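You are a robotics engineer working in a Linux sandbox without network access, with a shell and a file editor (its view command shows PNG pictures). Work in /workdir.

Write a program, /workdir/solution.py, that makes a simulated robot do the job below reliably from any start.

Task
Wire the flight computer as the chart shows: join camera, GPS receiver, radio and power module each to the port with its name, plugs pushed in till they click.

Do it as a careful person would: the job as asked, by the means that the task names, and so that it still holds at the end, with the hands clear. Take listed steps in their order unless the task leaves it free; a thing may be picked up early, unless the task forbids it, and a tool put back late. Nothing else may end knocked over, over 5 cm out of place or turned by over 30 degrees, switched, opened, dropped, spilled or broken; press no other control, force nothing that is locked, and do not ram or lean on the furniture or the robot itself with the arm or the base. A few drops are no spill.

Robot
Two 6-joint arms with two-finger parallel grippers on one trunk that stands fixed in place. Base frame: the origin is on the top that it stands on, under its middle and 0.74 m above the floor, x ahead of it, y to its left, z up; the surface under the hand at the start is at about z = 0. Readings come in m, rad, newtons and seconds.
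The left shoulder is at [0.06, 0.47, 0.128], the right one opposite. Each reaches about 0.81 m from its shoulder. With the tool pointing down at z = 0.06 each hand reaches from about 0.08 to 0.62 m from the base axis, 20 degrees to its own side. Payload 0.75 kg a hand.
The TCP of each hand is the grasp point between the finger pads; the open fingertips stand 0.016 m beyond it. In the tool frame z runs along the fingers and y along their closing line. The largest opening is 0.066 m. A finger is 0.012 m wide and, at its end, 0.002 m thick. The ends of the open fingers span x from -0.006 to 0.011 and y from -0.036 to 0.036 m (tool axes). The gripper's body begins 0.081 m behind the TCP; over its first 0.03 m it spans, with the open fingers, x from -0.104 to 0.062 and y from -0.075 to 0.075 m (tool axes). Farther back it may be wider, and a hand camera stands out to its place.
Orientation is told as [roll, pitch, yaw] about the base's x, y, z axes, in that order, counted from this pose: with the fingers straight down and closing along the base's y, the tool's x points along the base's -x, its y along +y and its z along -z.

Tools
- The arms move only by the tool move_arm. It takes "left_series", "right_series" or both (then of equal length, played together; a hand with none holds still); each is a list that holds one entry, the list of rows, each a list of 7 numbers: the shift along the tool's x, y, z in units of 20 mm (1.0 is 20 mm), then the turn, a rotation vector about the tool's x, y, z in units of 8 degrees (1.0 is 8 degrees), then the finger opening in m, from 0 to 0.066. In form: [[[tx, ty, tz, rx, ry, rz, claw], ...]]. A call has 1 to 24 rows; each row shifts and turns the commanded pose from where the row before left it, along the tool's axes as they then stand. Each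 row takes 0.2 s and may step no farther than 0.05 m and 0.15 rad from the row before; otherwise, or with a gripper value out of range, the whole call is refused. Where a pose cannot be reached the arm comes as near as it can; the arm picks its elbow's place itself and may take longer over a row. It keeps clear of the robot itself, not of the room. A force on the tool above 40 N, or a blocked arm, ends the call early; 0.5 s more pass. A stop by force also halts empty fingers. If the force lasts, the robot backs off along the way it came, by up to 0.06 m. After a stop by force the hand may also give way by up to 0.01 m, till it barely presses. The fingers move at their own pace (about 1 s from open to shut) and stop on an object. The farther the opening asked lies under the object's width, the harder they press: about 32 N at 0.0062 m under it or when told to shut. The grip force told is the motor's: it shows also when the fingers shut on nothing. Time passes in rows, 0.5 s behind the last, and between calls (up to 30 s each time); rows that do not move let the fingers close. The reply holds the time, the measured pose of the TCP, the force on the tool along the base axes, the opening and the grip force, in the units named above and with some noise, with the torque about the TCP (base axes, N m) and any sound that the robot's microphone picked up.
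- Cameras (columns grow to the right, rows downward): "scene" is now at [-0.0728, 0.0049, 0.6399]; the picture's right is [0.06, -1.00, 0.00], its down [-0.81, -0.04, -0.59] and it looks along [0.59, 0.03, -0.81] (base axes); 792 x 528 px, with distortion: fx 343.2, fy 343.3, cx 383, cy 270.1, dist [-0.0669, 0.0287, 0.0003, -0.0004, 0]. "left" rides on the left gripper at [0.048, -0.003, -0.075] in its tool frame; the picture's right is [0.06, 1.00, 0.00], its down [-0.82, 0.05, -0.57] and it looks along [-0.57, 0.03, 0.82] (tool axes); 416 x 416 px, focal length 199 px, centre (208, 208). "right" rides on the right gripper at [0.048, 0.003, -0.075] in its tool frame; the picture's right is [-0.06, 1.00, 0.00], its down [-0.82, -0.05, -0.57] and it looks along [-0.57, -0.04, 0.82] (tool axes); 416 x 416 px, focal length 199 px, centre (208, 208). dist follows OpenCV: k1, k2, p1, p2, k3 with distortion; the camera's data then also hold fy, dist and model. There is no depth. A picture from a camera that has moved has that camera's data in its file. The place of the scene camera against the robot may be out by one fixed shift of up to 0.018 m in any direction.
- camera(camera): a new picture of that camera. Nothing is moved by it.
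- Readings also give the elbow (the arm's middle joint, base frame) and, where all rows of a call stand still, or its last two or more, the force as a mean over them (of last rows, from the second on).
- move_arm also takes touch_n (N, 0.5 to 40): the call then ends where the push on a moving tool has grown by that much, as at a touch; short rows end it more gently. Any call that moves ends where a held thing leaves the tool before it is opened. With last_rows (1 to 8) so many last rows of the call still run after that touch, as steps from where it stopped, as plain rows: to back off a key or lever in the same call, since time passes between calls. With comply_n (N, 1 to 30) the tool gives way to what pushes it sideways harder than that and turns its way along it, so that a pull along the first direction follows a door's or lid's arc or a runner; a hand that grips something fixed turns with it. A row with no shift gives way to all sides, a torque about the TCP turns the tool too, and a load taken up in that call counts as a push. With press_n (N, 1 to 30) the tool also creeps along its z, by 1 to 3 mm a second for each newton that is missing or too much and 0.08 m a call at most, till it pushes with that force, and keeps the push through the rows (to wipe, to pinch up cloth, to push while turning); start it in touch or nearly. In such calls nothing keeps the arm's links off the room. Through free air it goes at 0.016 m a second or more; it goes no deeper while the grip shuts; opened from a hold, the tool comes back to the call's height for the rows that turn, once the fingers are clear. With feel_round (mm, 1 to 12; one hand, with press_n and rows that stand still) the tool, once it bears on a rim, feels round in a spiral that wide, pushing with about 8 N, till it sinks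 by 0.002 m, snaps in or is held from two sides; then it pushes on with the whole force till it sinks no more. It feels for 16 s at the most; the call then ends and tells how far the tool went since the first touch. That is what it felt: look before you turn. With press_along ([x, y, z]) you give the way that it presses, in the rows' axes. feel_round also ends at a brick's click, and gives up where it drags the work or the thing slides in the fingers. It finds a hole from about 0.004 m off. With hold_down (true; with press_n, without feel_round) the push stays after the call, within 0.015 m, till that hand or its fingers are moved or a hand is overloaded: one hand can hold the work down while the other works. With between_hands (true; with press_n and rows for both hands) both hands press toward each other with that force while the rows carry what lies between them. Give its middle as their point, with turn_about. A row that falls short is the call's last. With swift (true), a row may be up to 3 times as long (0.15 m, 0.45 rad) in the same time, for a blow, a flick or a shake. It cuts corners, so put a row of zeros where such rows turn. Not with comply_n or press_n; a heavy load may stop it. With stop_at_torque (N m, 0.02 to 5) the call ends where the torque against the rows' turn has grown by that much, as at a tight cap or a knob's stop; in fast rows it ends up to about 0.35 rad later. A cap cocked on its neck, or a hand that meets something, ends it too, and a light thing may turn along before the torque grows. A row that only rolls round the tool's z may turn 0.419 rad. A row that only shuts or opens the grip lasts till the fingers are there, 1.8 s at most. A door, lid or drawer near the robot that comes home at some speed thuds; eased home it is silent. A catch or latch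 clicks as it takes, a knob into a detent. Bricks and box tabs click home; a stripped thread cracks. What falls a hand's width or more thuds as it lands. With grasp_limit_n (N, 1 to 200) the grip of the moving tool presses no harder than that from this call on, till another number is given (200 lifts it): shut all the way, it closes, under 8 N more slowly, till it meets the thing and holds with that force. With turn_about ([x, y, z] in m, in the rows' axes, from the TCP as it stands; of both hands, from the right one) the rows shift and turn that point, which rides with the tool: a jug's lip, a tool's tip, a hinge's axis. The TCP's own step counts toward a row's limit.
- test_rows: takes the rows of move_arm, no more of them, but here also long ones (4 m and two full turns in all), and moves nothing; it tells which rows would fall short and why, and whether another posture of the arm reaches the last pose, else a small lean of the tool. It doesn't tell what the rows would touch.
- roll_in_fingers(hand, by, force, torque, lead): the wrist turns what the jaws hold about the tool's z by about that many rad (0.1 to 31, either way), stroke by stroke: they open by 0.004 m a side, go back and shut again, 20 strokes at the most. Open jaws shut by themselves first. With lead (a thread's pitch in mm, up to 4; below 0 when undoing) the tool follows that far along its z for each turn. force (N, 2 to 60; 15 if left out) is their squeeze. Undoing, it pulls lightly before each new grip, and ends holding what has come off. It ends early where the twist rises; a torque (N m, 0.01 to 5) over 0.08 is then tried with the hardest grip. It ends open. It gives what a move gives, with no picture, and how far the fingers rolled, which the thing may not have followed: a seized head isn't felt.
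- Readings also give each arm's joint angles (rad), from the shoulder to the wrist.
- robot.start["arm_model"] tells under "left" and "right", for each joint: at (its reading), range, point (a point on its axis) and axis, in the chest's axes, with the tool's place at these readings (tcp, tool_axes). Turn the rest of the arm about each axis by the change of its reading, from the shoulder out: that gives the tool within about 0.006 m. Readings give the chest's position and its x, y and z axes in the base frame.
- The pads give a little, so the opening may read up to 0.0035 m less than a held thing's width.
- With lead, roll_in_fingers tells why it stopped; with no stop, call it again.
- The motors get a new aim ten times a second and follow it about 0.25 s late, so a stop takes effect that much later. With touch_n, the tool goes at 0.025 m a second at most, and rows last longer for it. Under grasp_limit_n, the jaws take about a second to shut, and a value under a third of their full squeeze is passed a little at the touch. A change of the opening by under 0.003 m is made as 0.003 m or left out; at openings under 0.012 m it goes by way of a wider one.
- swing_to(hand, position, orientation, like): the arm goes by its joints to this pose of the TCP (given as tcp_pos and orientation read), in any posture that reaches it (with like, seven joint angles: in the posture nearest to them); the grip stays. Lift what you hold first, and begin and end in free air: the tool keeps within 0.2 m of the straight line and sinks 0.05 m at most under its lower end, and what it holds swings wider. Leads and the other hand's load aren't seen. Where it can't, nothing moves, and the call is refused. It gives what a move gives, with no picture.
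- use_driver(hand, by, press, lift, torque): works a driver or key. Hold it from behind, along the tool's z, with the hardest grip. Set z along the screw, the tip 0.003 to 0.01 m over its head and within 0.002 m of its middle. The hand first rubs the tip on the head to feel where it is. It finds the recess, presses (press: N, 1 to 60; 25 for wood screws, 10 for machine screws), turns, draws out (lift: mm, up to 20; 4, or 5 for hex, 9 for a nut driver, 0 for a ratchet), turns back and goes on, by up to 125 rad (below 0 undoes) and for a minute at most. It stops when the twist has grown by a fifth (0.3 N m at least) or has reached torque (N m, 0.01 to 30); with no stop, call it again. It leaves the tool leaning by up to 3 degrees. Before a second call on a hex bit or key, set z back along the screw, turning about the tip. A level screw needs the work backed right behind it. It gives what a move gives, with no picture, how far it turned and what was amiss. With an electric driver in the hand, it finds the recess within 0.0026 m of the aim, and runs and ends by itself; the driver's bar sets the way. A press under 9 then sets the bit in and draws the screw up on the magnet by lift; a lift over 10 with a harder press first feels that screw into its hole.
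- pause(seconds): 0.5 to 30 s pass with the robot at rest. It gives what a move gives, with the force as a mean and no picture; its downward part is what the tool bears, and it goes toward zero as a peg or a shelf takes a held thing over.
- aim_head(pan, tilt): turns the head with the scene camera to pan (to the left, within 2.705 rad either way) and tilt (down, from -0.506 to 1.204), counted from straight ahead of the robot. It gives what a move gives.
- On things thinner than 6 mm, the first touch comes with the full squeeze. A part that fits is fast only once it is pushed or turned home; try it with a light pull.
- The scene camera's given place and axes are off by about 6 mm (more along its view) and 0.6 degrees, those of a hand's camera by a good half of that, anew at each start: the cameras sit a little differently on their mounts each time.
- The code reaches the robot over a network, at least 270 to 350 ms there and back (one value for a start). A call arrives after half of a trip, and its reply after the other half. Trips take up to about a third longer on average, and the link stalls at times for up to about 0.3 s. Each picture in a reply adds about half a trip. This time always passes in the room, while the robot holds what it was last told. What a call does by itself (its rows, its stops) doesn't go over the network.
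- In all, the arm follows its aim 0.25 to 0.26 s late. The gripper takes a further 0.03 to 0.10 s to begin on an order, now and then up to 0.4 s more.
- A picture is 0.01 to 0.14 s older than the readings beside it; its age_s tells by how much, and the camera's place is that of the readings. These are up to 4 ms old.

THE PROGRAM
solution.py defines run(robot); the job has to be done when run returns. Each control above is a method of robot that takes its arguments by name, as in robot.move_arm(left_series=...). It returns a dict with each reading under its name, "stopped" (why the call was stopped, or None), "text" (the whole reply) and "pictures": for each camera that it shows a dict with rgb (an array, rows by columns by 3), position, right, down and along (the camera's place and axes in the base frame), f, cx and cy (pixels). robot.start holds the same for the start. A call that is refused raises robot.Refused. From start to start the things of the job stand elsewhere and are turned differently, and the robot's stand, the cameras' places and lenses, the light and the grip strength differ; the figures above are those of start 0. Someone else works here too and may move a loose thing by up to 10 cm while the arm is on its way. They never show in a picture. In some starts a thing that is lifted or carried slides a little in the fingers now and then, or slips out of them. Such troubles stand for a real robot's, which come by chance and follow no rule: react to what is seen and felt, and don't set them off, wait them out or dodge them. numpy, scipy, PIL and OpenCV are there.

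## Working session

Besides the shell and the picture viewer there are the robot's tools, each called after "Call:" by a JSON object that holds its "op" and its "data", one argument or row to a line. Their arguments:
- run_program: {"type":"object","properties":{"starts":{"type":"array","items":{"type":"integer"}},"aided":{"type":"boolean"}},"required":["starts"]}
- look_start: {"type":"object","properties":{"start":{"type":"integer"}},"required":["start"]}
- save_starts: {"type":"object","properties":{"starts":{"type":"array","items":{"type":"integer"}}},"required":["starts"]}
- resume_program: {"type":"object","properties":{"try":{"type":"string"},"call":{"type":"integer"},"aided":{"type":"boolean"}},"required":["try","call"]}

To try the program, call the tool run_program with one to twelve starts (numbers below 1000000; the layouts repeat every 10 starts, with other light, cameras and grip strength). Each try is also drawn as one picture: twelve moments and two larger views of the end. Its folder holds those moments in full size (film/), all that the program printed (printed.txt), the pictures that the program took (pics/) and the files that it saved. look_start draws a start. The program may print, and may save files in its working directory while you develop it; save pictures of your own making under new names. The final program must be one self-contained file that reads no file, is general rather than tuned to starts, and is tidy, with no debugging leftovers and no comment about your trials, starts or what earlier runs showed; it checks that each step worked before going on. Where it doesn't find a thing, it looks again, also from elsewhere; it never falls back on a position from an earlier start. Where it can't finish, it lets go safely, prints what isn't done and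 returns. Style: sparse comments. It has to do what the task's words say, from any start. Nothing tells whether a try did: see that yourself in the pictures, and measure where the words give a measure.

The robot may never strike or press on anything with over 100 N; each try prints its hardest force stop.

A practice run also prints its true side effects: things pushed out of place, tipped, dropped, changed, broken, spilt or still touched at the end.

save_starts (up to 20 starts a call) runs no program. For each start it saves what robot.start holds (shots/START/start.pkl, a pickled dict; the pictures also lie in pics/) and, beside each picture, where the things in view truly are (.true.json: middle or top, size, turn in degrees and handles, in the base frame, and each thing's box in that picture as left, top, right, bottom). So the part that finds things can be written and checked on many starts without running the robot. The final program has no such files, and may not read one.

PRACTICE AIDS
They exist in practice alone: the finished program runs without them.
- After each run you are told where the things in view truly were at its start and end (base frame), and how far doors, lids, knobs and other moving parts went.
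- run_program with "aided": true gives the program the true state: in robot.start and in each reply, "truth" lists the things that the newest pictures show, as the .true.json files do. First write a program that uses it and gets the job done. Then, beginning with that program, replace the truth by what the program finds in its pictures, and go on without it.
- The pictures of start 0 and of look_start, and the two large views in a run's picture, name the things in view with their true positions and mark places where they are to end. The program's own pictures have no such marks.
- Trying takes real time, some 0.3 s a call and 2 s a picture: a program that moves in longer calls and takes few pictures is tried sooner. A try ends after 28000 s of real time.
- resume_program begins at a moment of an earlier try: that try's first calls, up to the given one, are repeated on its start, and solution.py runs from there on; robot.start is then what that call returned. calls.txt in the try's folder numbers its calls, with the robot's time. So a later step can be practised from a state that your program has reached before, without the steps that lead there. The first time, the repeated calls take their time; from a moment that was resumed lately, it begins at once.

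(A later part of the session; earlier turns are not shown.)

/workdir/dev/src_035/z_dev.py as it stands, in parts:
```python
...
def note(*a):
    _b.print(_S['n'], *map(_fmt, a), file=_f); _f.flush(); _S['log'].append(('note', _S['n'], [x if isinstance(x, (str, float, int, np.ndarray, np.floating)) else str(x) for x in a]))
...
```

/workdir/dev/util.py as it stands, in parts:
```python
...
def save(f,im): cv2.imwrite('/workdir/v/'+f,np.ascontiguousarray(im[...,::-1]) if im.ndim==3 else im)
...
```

View /workdir/runs/036_start71/film.png

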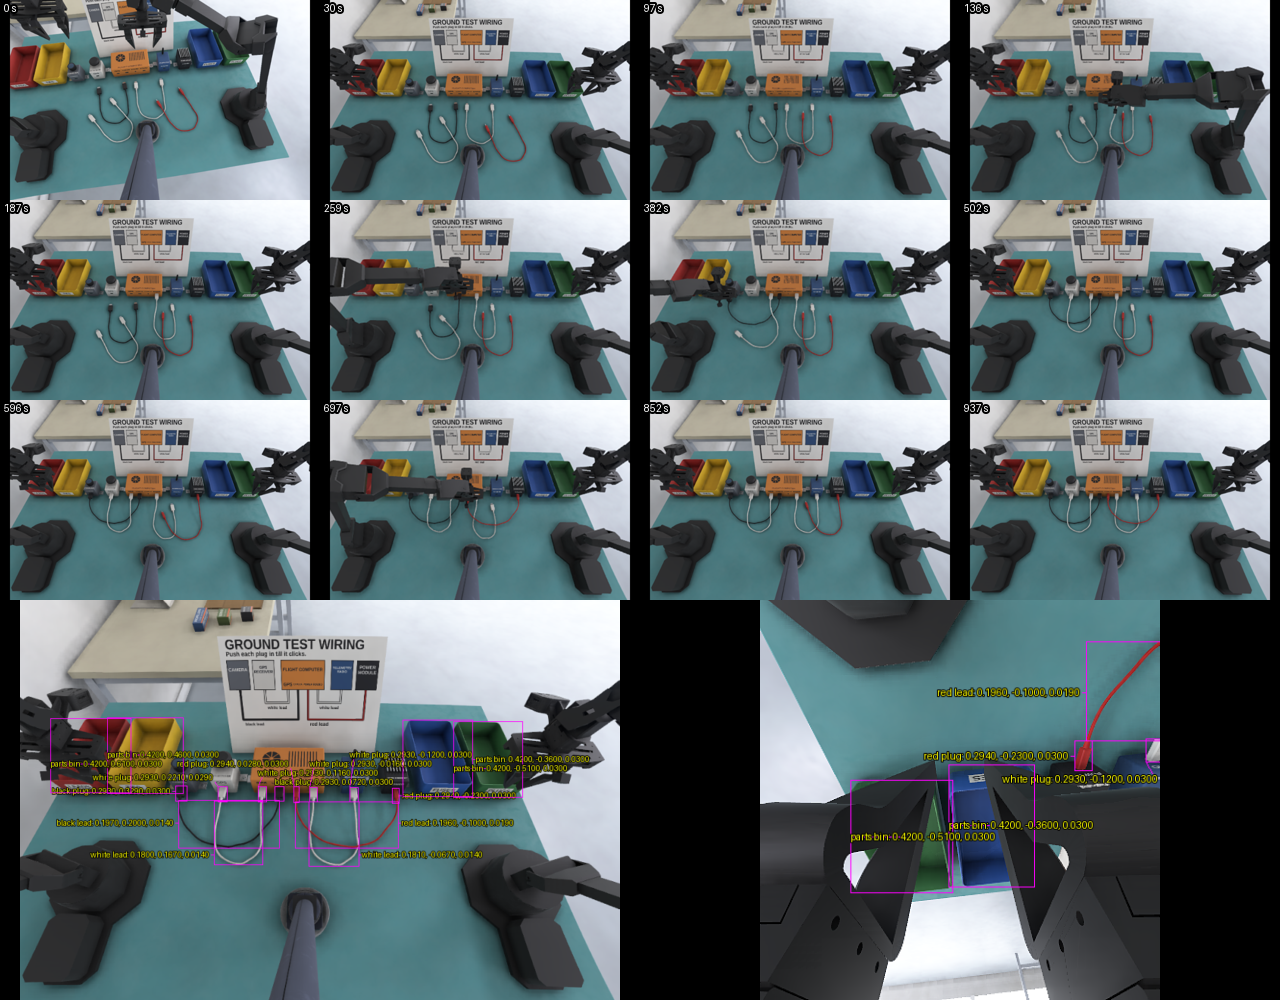

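Call:
{"op": "run_program", "data": {
  "starts": [80,81,82,83,84,85,86,87,88,89]
}}

```text
start 80: the program ran to its end; ended at 703 s after 507 calls; force stops 0; side effects: none; picture: runs/037_start80/film.png
truly, at the start (base frame, m): black lead middle [0.191, 0.035, 0.003]; black plug middle [0.315, 0.079, 0.006], turned -101.0 degrees; black plug middle [0.291, -0.049, 0.006], turned -101.0 degrees; white lead middle [0.156, 0.192, 0.003]; white plug middle [0.286, 0.189, 0.006], turned -121.0 degrees; white plug middle [0.218, 0.078, 0.006], turned -121.0 degrees; white lead middle [0.148, -0.039, 0.004]; white plug middle [0.267, 0.017, 0.006], turned -95.0 degrees; white plug middle [0.255, -0.113, 0.006], turned -95.0 degrees; red lead middle [0.132, -0.22, 0.003]; red plug middle [0.249, -0.161, 0.006], turned -93.0 degrees; red plug middle [0.243, -0.291, 0.006], turned -93.0 degrees; wiring chart middle [0.587, -0.077, 0.133], turned -88.0 degrees; parts bin middle [0.47, -0.46, 0.03], turned -90.0 degrees; parts bin middle [0.47, 0.36, 0.03], turned -90.0 degrees
truly, at the end (base frame, m): black lead middle [0.247, 0.101, 0.018]; black plug middle [0.343, 0.23, 0.031], turned -90.0 degrees; black plug middle [0.343, -0.028, 0.03], turned -91.0 degrees; white lead middle [0.231, 0.07, 0.014]; white plug middle [0.343, 0.12, 0.029], turned -90.0 degrees; white plug middle [0.343, 0.016, 0.03], turned -90.0 degrees; white lead middle [0.231, -0.168, 0.014]; white plug middle [0.343, -0.116, 0.03], turned -90.0 degrees; white plug middle [0.343, -0.22, 0.03], turned -90.0 degrees; red lead middle [0.247, -0.2, 0.015]; red plug middle [0.344, -0.072, 0.029], turned -90.0 degrees; red plug middle [0.343, -0.33, 0.03], turned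 -90.0 degrees; parts bin middle [0.47, -0.46, 0.03], turned -90.0 degrees; parts bin middle [0.47, 0.36, 0.03], turned -90.0 degrees; parts bin middle [0.47, 0.51, 0.03], turned -90.0 degrees; parts bin middle [0.47, -0.61, 0.03], turned -90.0 degrees

start 81: the program ran to its end; ended at 736 s after 534 calls; force stops 0; side effects: none; picture: runs/037_start81/film.png
truly, at the start (base frame, m): black lead middle [0.127, 0.145, 0.003]; black plug middle [0.234, 0.22, 0.006], turned -85.0 degrees; black plug middle [0.245, 0.09, 0.006], turned -82.0 degrees; white lead middle [0.041, 0.134, 0.004]; white plug middle [0.097, 0.251, 0.006], turned -53.0 degrees; white plug middle [0.168, 0.15, 0.006], turned -55.0 degrees; white lead middle [0.127, -0.032, 0.003]; white plug middle [0.24, 0.034, 0.006], turned -90.0 degrees; white plug middle [0.241, -0.096, 0.006], turned -90.0 degrees; red lead middle [0.05, -0.172, 0.003]; red plug middle [0.129, -0.067, 0.006], turned -67.0 degrees; red plug middle [0.179, -0.187, 0.006], turned -67.0 degrees; wiring chart middle [0.546, 0.014, 0.133], turned -89.0 degrees; parts bin middle [0.42, 0.46, 0.03], turned -90.0 degrees; parts bin middle [0.42, -0.36, 0.03], turned -90.0 degrees
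truly, at the end (base frame, m): black lead middle [0.198, 0.202, 0.014]; black plug middle [0.293, 0.33, 0.03], turned -89.0 degrees; black plug middle [0.293, 0.072, 0.03], turned -90.0 degrees; white lead middle [0.181, 0.165, 0.015]; white plug middle [0.294, 0.22, 0.03], turned -90.0 degrees; white plug middle [0.293, 0.116, 0.029], turned -89.0 degrees; white lead middle [0.181, -0.062, 0.014]; white plug middle [0.293, -0.016, 0.03], turned -90.0 degrees; white plug middle [0.293, -0.12, 0.03], turned -91.0 degrees; red lead middle [0.197, -0.1, 0.019]; red plug middle [0.294, 0.028, 0.03], turned -90.0 degrees; red plug middle [0.294, -0.23, 0.03], turned -90.0 degrees; parts bin middle [0.42, 0.46, 0.03], turned -90.0 degrees; parts bin middle [0.42, -0.36, 0.03], turned -90.0 degrees; parts bin middle [0.42, -0.51, 0.03], turned -90.0 degrees; parts bin middle [0.42, 0.61, 0.03], turned -90.0 degrees

start 82: the program ran to its end; ended at 672 s after 498 calls; force stops 0; side effects: none; picture: runs/037_start82/film.png
truly, at the start (base frame, m): black lead middle [0.177, 0.145, 0.003]; black plug middle [0.303, 0.181, 0.006], turned -104.0 degrees; black plug middle [0.271, 0.055, 0.006], turned -104.0 degrees; white lead middle [0.149, 0.281, 0.003]; white plug middle [0.237, 0.378, 0.006], turned -72.0 degrees; white plug middle [0.277, 0.254, 0.006], turned -72.0 degrees; white lead middle [0.176, -0.146, 0.003]; white plug middle [0.233, -0.028, 0.006], turned -57.0 degrees; white plug middle [0.306, -0.136, 0.006], turned -56.0 degrees; red lead middle [0.116, -0.148, 0.005]; red plug middle [0.222, -0.074, 0.006], turned -84.0 degrees; red plug middle [0.236, -0.201, 0.006], turned -86.0 degrees; wiring chart middle [0.594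, -0.054, 0.133], turned -94.0 degrees; parts bin middle [0.47, 0.46, 0.03], turned -90.0 degrees; parts bin middle [0.47, -0.36, 0.03], turned -90.0 degrees
truly, at the end (base frame, m): black lead middle [0.247, 0.202, 0.014]; black plug middle [0.343, 0.33, 0.03], turned -89.0 degrees; black plug middle [0.343, 0.073, 0.03], turned -91.0 degrees; white lead middle [0.23, 0.167, 0.014]; white plug middle [0.343, 0.221, 0.029], turned -91.0 degrees; white plug middle [0.343, 0.116, 0.029], turned -90.0 degrees; white lead middle [0.231, -0.065, 0.013]; white plug middle [0.343, -0.016, 0.03], turned -90.0 degrees; white plug middle [0.343, -0.12, 0.029], turned -90.0 degrees; red lead middle [0.247, -0.1, 0.019]; red plug middle [0.343, 0.028, 0.029], turned -90.0 degrees; red plug middle [0.344, -0.23, 0.03], turned -91.0 degrees; parts bin middle [0.47, 0.46, 0.03], turned -90.0 degrees; parts bin middle [0.47, -0.36, 0.03], turned -90.0 degrees; parts bin middle [0.47, -0.51, 0.03], turned -90.0 degrees; parts bin middle [0.47, 0.61, 0.03], turned -90.0 degrees

start 83: the program ran to its end; ended at 818 s after 584 calls; force stops 0; side effects: none; picture: runs/037_start83/film.png
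truly, at the start (base frame, m): black lead middle [0.171, 0.188, 0.003]; black plug middle [0.286, 0.252, 0.006], turned -90.0 degrees; black plug middle [0.283, 0.123, 0.006], turned -91.0 degrees; white lead middle [0.137, 0.222, 0.004]; white plug middle [0.213, 0.327, 0.006], turned -65.0 degrees; white plug middle [0.267, 0.209, 0.006], turned -68.0 degrees; white lead middle [0.207, 0.032, 0.003]; white plug middle [0.336, 0.052, 0.006], turned -111.0 degrees; white plug middle [0.29, -0.069, 0.006], turned -111.0 degrees; red lead middle [0.19, -0.205, 0.003]; red plug middle [0.293, -0.123, 0.006], turned -81.0 degrees; red plug middle [0.312, -0.252, 0.006], turned -81.0 degrees; parts bin middle [0.52, -0.46, 0.03], turned -90.0 degrees; parts bin middle [0.52, -0.31, 0.03], turned -90.0 degrees; parts bin middle [0.52, 0.51, 0.03], turned -90.0 degrees; wiring chart middle [0.652, 0.121, 0.133], turned -93.0 degrees
truly, at the end (base frame, m): black lead middle [0.296, 0.25, 0.014]; black plug middle [0.393, 0.378, 0.03], turned -86.0 degrees; black plug middle [0.393, 0.123, 0.03], turned -92.0 degrees; white lead middle [0.281, 0.218, 0.014]; white plug middle [0.393, 0.271, 0.03], turned -91.0 degrees; white plug middle [0.393, 0.166, 0.03], turned -90.0 degrees; white lead middle [0.281, -0.018, 0.012]; white plug middle [0.393, 0.034, 0.029], turned -90.0 degrees; white plug middle [0.393, -0.07, 0.03], turned -90.0 degrees; red lead middle [0.297, -0.052, 0.018]; red plug middle [0.393, 0.079, 0.029], turned -91.0 degrees; red plug middle [0.394, -0.18, 0.03], turned -90.0 degrees; parts bin middle [0.52, -0.46, 0.03], turned -90.0 degrees; parts bin middle [0.52, 0.51, 0.03], turned -90.0 degrees; parts bin middle [0.52, -0.31, 0.03], turned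 -90.0 degrees; parts bin middle [0.52, 0.66, 0.03], turned -90.0 degrees

start 84: the program ran to its end; ended at 702 s after 538 calls; force stops 0; side effects: none; picture: runs/037_start84/film.png
truly, at the start (base frame, m): black lead middle [0.131, 0.017, 0.004]; black plug middle [0.203, 0.127, 0.006], turned -65.0 degrees; black plug middle [0.263, 0.006, 0.006], turned -63.0 degrees; white lead middle [0.084, 0.128, 0.003]; white plug middle [0.203, 0.18, 0.006], turned -95.0 degrees; white plug middle [0.192, 0.05, 0.006], turned -95.0 degrees; white lead middle [0.072, -0.151, 0.004]; white plug middle [0.188, -0.112, 0.006], turned -102.0 degrees; white plug middle [0.181, -0.218, 0.006], turned -97.0 degrees; red lead middle [0.136, -0.225, 0.003]; red plug middle [0.253, -0.166, 0.006], turned -93.0 degrees; red plug middle [0.246, -0.296, 0.006], turned -93.0 degrees; wiring chart middle [0.538, -0.115, 0.133], turned -91.0 degrees; parts bin middle [0.42, 0.36, 0.03], turned -90.0 degrees; parts bin middle [0.42, -0.46, 0.03], turned -90.0 degrees
truly, at the end (base frame, m): black lead middle [0.197, 0.1, 0.015]; black plug middle [0.293, 0.23, 0.03], turned -88.0 degrees; black plug middle [0.293, -0.028, 0.03], turned -91.0 degrees; white lead middle [0.181, 0.065, 0.016]; white plug middle [0.293, 0.12, 0.031], turned -90.0 degrees; white plug middle [0.293, 0.016, 0.03], turned -90.0 degrees; white lead middle [0.181, -0.169, 0.013]; white plug middle [0.293, -0.116, 0.029], turned -90.0 degrees; white plug middle [0.293, -0.22, 0.029], turned -90.0 degrees; red lead middle [0.197, -0.201, 0.015]; red plug middle [0.294, -0.072, 0.03], turned -90.0 degrees; red plug middle [0.292, -0.331, 0.03], turned -89.0 degrees; parts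 bin middle [0.42, -0.46, 0.03], turned -90.0 degrees; parts bin middle [0.42, 0.36, 0.03], turned -90.0 degrees; parts bin middle [0.42, 0.51, 0.03], turned -90.0 degrees; parts bin middle [0.42, -0.61, 0.03], turned -90.0 degrees

start 85: the program ran to its end; ended at 881 s after 651 calls; force stops 0; side effects: none; picture: runs/037_start85/film.png
truly, at the start (base frame, m): black lead middle [0.238, 0.011, 0.003]; black plug middle [0.356, 0.066, 0.006], turned -95.0 degrees; black plug middle [0.345, -0.064, 0.006], turned -95.0 degrees; white lead middle [0.113, 0.088, 0.003]; white plug middle [0.22, 0.162, 0.006], turned -85.0 degrees; white plug middle [0.231, 0.033, 0.006], turned -86.0 degrees; white lead middle [0.194, -0.171, 0.003]; white plug middle [0.309, -0.11, 0.006], turned -92.0 degrees; white plug middle [0.305, -0.241, 0.006], turned -92.0 degrees; red lead middle [0.231, -0.305, 0.004]; red plug middle [0.304, -0.193, 0.006], turned -63.0 degrees; red plug middle [0.364, -0.326, 0.006], turned -70.0 degrees; parts bin middle [0.52, 0.46, 0.03], turned -90.0 degrees; parts bin middle [0.52, 0.31, 0.03], turned -90.0 degrees; parts bin middle [0.52, -0.51, 0.03], turned -90.0 degrees
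truly, at the end (base frame, m): black lead middle [0.297, 0.052, 0.015]; black plug middle [0.393, 0.18, 0.03], turned -90.0 degrees; black plug middle [0.393, -0.078, 0.03], turned -91.0 degrees; white lead middle [0.281, 0.014, 0.013]; white plug middle [0.393, 0.07, 0.029], turned -90.0 degrees; white plug middle [0.393, -0.034, 0.029], turned -90.0 degrees; white lead middle [0.28, -0.214, 0.014]; white plug middle [0.393, -0.166, 0.03], turned -90.0 degrees; white plug middle [0.392, -0.27, 0.03], turned -90.0 degrees; red lead middle [0.296, -0.251, 0.019]; red plug middle [0.393, -0.123, 0.029], turned -89.0 degrees; red plug middle [0.393, -0.38, 0.031], turned -90.0 degrees; parts bin middle [0.52, 0.46, 0.03], turned -90.0 degrees; parts bin middle [0.52, -0.51, 0.03], turned -90.0 degrees; parts bin middle [0.52, 0.31, 0.03], turned -90.0 degrees; parts bin middle [0.52, -0.66, 0.03], turned -90.0 degrees
the white plug has slid too far in the fingers

start 86: the program ran to its end; ended at 694 s after 508 calls; force stops 0; side effects: none; picture: runs/037_start86/film.png
truly, at the start (base frame, m): black lead middle [0.188, 0.235, 0.003]; black plug middle [0.314, 0.27, 0.006], turned -104.0 degrees; black plug middle [0.282, 0.144, 0.006], turned -104.0 degrees; white lead middle [0.095, 0.246, 0.003]; white plug middle [0.223, 0.272, 0.006], turned -108.0 degrees; white plug middle [0.181, 0.149, 0.006], turned -109.0 degrees; white lead middle [0.141, -0.011, 0.003]; white plug middle [0.27, 0.012, 0.006], turned -110.0 degrees; white plug middle [0.226, -0.11, 0.006], turned -110.0 degrees; red lead middle [0.162, -0.167, 0.003]; red plug middle [0.293, -0.159, 0.006], turned -116.0 degrees; red plug middle [0.235, -0.276, 0.006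], turned -117.0 degrees; wiring chart middle [0.609, 0.06, 0.133], turned -88.0 degrees; parts bin middle [0.47, -0.36, 0.03], turned -90.0 degrees; parts bin middle [0.47, 0.46, 0.03], turned -90.0 degrees
truly, at the end (base frame, m): black lead middle [0.248, 0.201, 0.014]; black plug middle [0.343, 0.33, 0.03], turned -89.0 degrees; black plug middle [0.343, 0.072, 0.03], turned -90.0 degrees; white lead middle [0.23, 0.17, 0.016]; white plug middle [0.343, 0.22, 0.03], turned -91.0 degrees; white plug middle [0.342, 0.116, 0.03], turned -89.0 degrees; white lead middle [0.231, -0.067, 0.013]; white plug middle [0.343, -0.016, 0.03], turned -90.0 degrees; white plug middle [0.343, -0.12, 0.029], turned -90.0 degrees; red lead middle [0.247, -0.1, 0.018]; red plug middle [0.344, 0.028, 0.029], turned -90.0 degrees; red plug middle [0.344, -0.23, 0.03], turned -90.0 degrees; parts bin middle [0.47, -0.36, 0.03], turned -90.0 degrees; parts bin middle [0.47, 0.46, 0.03], turned -90.0 degrees; parts bin middle [0.47, -0.51, 0.03], turned -90.0 degrees; parts bin middle [0.47, 0.61, 0.03], turned -90.0 degrees

start 87: the program ran to its end; ended at 719 s after 548 calls; force stops 0; side effects: none; picture: runs/037_start87/film.png
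truly, at the start (base frame, m): black lead middle [0.145, 0.026, 0.004]; black plug middle [0.222, 0.128, 0.006], turned -71.0 degrees; black plug middle [0.282, -0.001, 0.006], turned -76.0 degrees; white lead middle [0.121, 0.154, 0.003]; white plug middle [0.245, 0.193, 0.006], turned -103.0 degrees; white plug middle [0.217, 0.062, 0.006], turned -101.0 degrees; white lead middle [0.191, -0.22, 0.003]; white plug middle [0.295, -0.141, 0.006], turned -83.0 degrees; white plug middle [0.312, -0.27, 0.006], turned -82.0 degrees; red lead middle [0.14, -0.289, 0.004]; red plug middle [0.231, -0.196, 0.006], turned -72.0 degrees; red plug middle [0.267, -0.313, 0.006], turned -73.0 degrees; parts bin middle [0.47, -0.46, 0.03], turned -90.0 degrees; wiring chart middle [0.596, 0.021, 0.133], turned -87.0 degrees; parts bin middle [0.47, 0.36, 0.03], turned -90.0 degrees; parts bin middle [0.47, -0.61, 0.03], turned -90.0 degrees
truly, at the end (base frame, m): black lead middle [0.248, 0.102, 0.015]; black plug middle [0.343, 0.23, 0.03], turned -90.0 degrees; black plug middle [0.343, -0.028, 0.03], turned -91.0 degrees; white lead middle [0.231, 0.063, 0.014]; white plug middle [0.343, 0.121, 0.031], turned -91.0 degrees; white plug middle [0.343, 0.016, 0.029], turned -90.0 degrees; white lead middle [0.231, -0.176, 0.012]; white plug middle [0.343, -0.116, 0.028], turned -90.0 degrees; white plug middle [0.343, -0.221, 0.029], turned -88.0 degrees; red lead middle [0.247, -0.2, 0.017]; red plug middle [0.344, -0.072, 0.029], turned -90.0 degrees; red plug middle [0.343, -0.33, 0.03], turned -90.0 degrees; parts bin middle [0.47, -0.46, 0.03], turned -90.0 degrees; parts bin middle [0.47, 0.36, 0.03], turned -90.0 degrees; parts bin middle [0.47, 0.51, 0.03],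 turned -90.0 degrees; parts bin middle [0.47, -0.61, 0.03], turned -90.0 degrees

start 88: the program ran to its end; ended at 675 s after 503 calls; force stops 0; side effects: none; picture: runs/037_start88/film.png
truly, at the start (base frame, m): black lead middle [0.224, 0.124, 0.003]; black plug middle [0.342, 0.179, 0.006], turned -95.0 degrees; black plug middle [0.331, 0.05, 0.006], turned -95.0 degrees; white lead middle [0.217, 0.176, 0.003]; white plug middle [0.338, 0.225, 0.006], turned -98.0 degrees; white plug middle [0.321, 0.096, 0.006], turned -98.0 degrees; white lead middle [0.225, -0.067, 0.003]; white plug middle [0.355, -0.062, 0.006], turned -118.0 degrees; white plug middle [0.294, -0.177, 0.006], turned -118.0 degrees; red lead middle [0.224, -0.249, 0.003]; red plug middle [0.354, -0.263, 0.006], turned -126.0 degrees; red plug middle [0.279, -0.368, 0.006], turned -126.0 degrees; wiring chart middle [0.639, -0.002, 0.133], turned -86.0 degrees; parts bin middle [0.52, -0.41, 0.03], turned -90.0 degrees; parts bin middle [0.52, 0.41, 0.03], turned -90.0 degrees
truly, at the end (base frame, m): black lead middle [0.297, 0.15, 0.017]; black plug middle [0.393, 0.279, 0.03], turned -88.0 degrees; black plug middle [0.393, 0.022, 0.03], turned -91.0 degrees; white lead middle [0.281, 0.125, 0.014]; white plug middle [0.393, 0.17, 0.029], turned -90.0 degrees; white plug middle [0.393, 0.066, 0.031], turned -90.0 degrees; white lead middle [0.281, -0.123, 0.013]; white plug middle [0.392, -0.066, 0.03], turned -91.0 degrees; white plug middle [0.393, -0.171, 0.03], turned -89.0 degrees; red lead middle [0.296, -0.151, 0.018]; red plug middle [0.393, -0.023, 0.029], turned -89.0 degrees; red plug middle [0.392, -0.28, 0.029], turned -90.0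 degrees; parts bin middle [0.52, 0.41, 0.03], turned -90.0 degrees; parts bin middle [0.52, -0.41, 0.03], turned -90.0 degrees; parts bin middle [0.52, 0.56, 0.03], turned -90.0 degrees; parts bin middle [0.52, -0.56, 0.03], turned -90.0 degrees

start 89: the program ran to its end; ended at 763 s after 569 calls; force stops 0; side effects: none; picture: runs/037_start89/film.png
truly, at the start (base frame, m): black lead middle [0.183, 0.161, 0.003]; black plug middle [0.295, 0.228, 0.006], turned -89.0 degrees; black plug middle [0.297, 0.098, 0.006], turned -89.0 degrees; white lead middle [0.088, 0.245, 0.003]; white plug middle [0.215, 0.276, 0.006], turned -106.0 degrees; white plug middle [0.178, 0.151, 0.006], turned -105.0 degrees; white lead middle [0.169, -0.08, 0.003]; white plug middle [0.281, -0.012, 0.006], turned -89.0 degrees; white plug middle [0.284, -0.142, 0.006], turned -89.0 degrees; red lead middle [0.139, -0.256, 0.003]; red plug middle [0.247, -0.181, 0.006], turned -85.0 degrees; red plug middle [0.258, -0.311, 0.006], turned -85.0 degrees; wiring chart middle [0.587, 0.048, 0.133], turned -94.0 degrees; parts bin middle [0.47, 0.46, 0.03], turned -90.0 degrees; parts bin middle [0.47, -0.36, 0.03], turned -90.0 degrees
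truly, at the end (base frame, m): black lead middle [0.247, 0.201, 0.018]; black plug middle [0.343, 0.33, 0.03], turned -89.0 degrees; black plug middle [0.343, 0.072, 0.03], turned -90.0 degrees; white lead middle [0.231, 0.165, 0.014]; white plug middle [0.343, 0.22, 0.03], turned -90.0 degrees; white plug middle [0.343, 0.116, 0.03], turned -90.0 degrees; white lead middle [0.231, -0.066, 0.013]; white plug middle [0.343, -0.016, 0.029], turned -91.0 degrees; white plug middle [0.343, -0.12, 0.03], turned -90.0 degrees; red lead middle [0.246, -0.101, 0.018]; red plug middle [0.344, 0.028, 0.029], turned -90.0 degrees; red plug middle [0.343, -0.23, 0.03], turned -90.0 degrees; parts bin middle [0.47, 0.46, 0.03], turned -90.0 degrees; parts bin middle [0.47, -0.36, 0.03], turned -90.0 degrees; parts bin middle [0.47, -0.51, 0.03], turned -90.0 degrees; parts bin middle [0.47, 0.61, 0.03], turned -90.0 degrees
the left arm was stopped: stopped in row 3 (left hand): the held thing left the tool; the commanded pose is now the measured one
```

```bash
cd /workdir && md5sum solution.py runs/036_start70/solution.py runs/037_start89/solution.py && grep -c "open(\|pickle\|note(\|truth" solution.py; cat runs/03[67]_start*/printed.txt; python3 - <<'E'
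from PIL import Image,ImageDraw
import glob
o=Image.new('RGB',(3*480,4*210))
for i,d in enumerate(sorted(glob.glob('runs/037_start*'))):
    f=sorted(glob.glob(d+'/pics/*_scene.png'))[-1]
    im=Image.open(f).convert('RGB').crop((150,150,630,360));ImageDraw.Draw(im).text((4,195),d[-7:],fill=(255,255,0))
    o.paste(im,(i%3*480,i//3*210))
o.save('v/a.png')
E
```

```text
20ffa999ea8a0e9803bd3820bf9237f5  solution.py
20ffa999ea8a0e9803bd3820bf9237f5  runs/036_start70/solution.py
20ffa999ea8a0e9803bd3820bf9237f5  runs/037_start89/solution.py
0
the red plug did not click into the POWER port of the computer
the white plug has slid too far in the fingers
the left arm was stopped: stopped in row 3 (left hand): the held thing left the tool; the commanded pose is now the measured one
```

View /workdir/v/a.png

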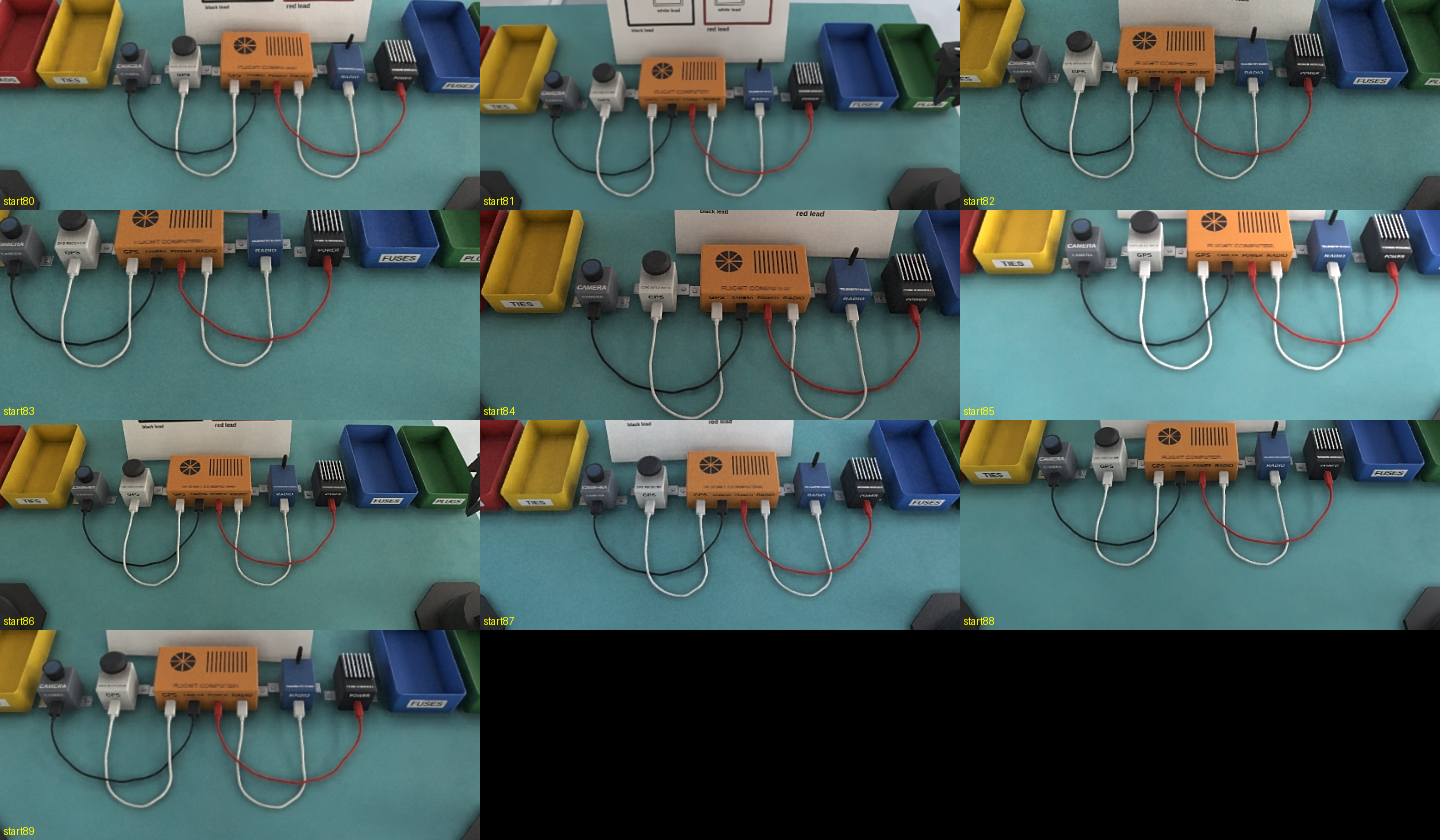

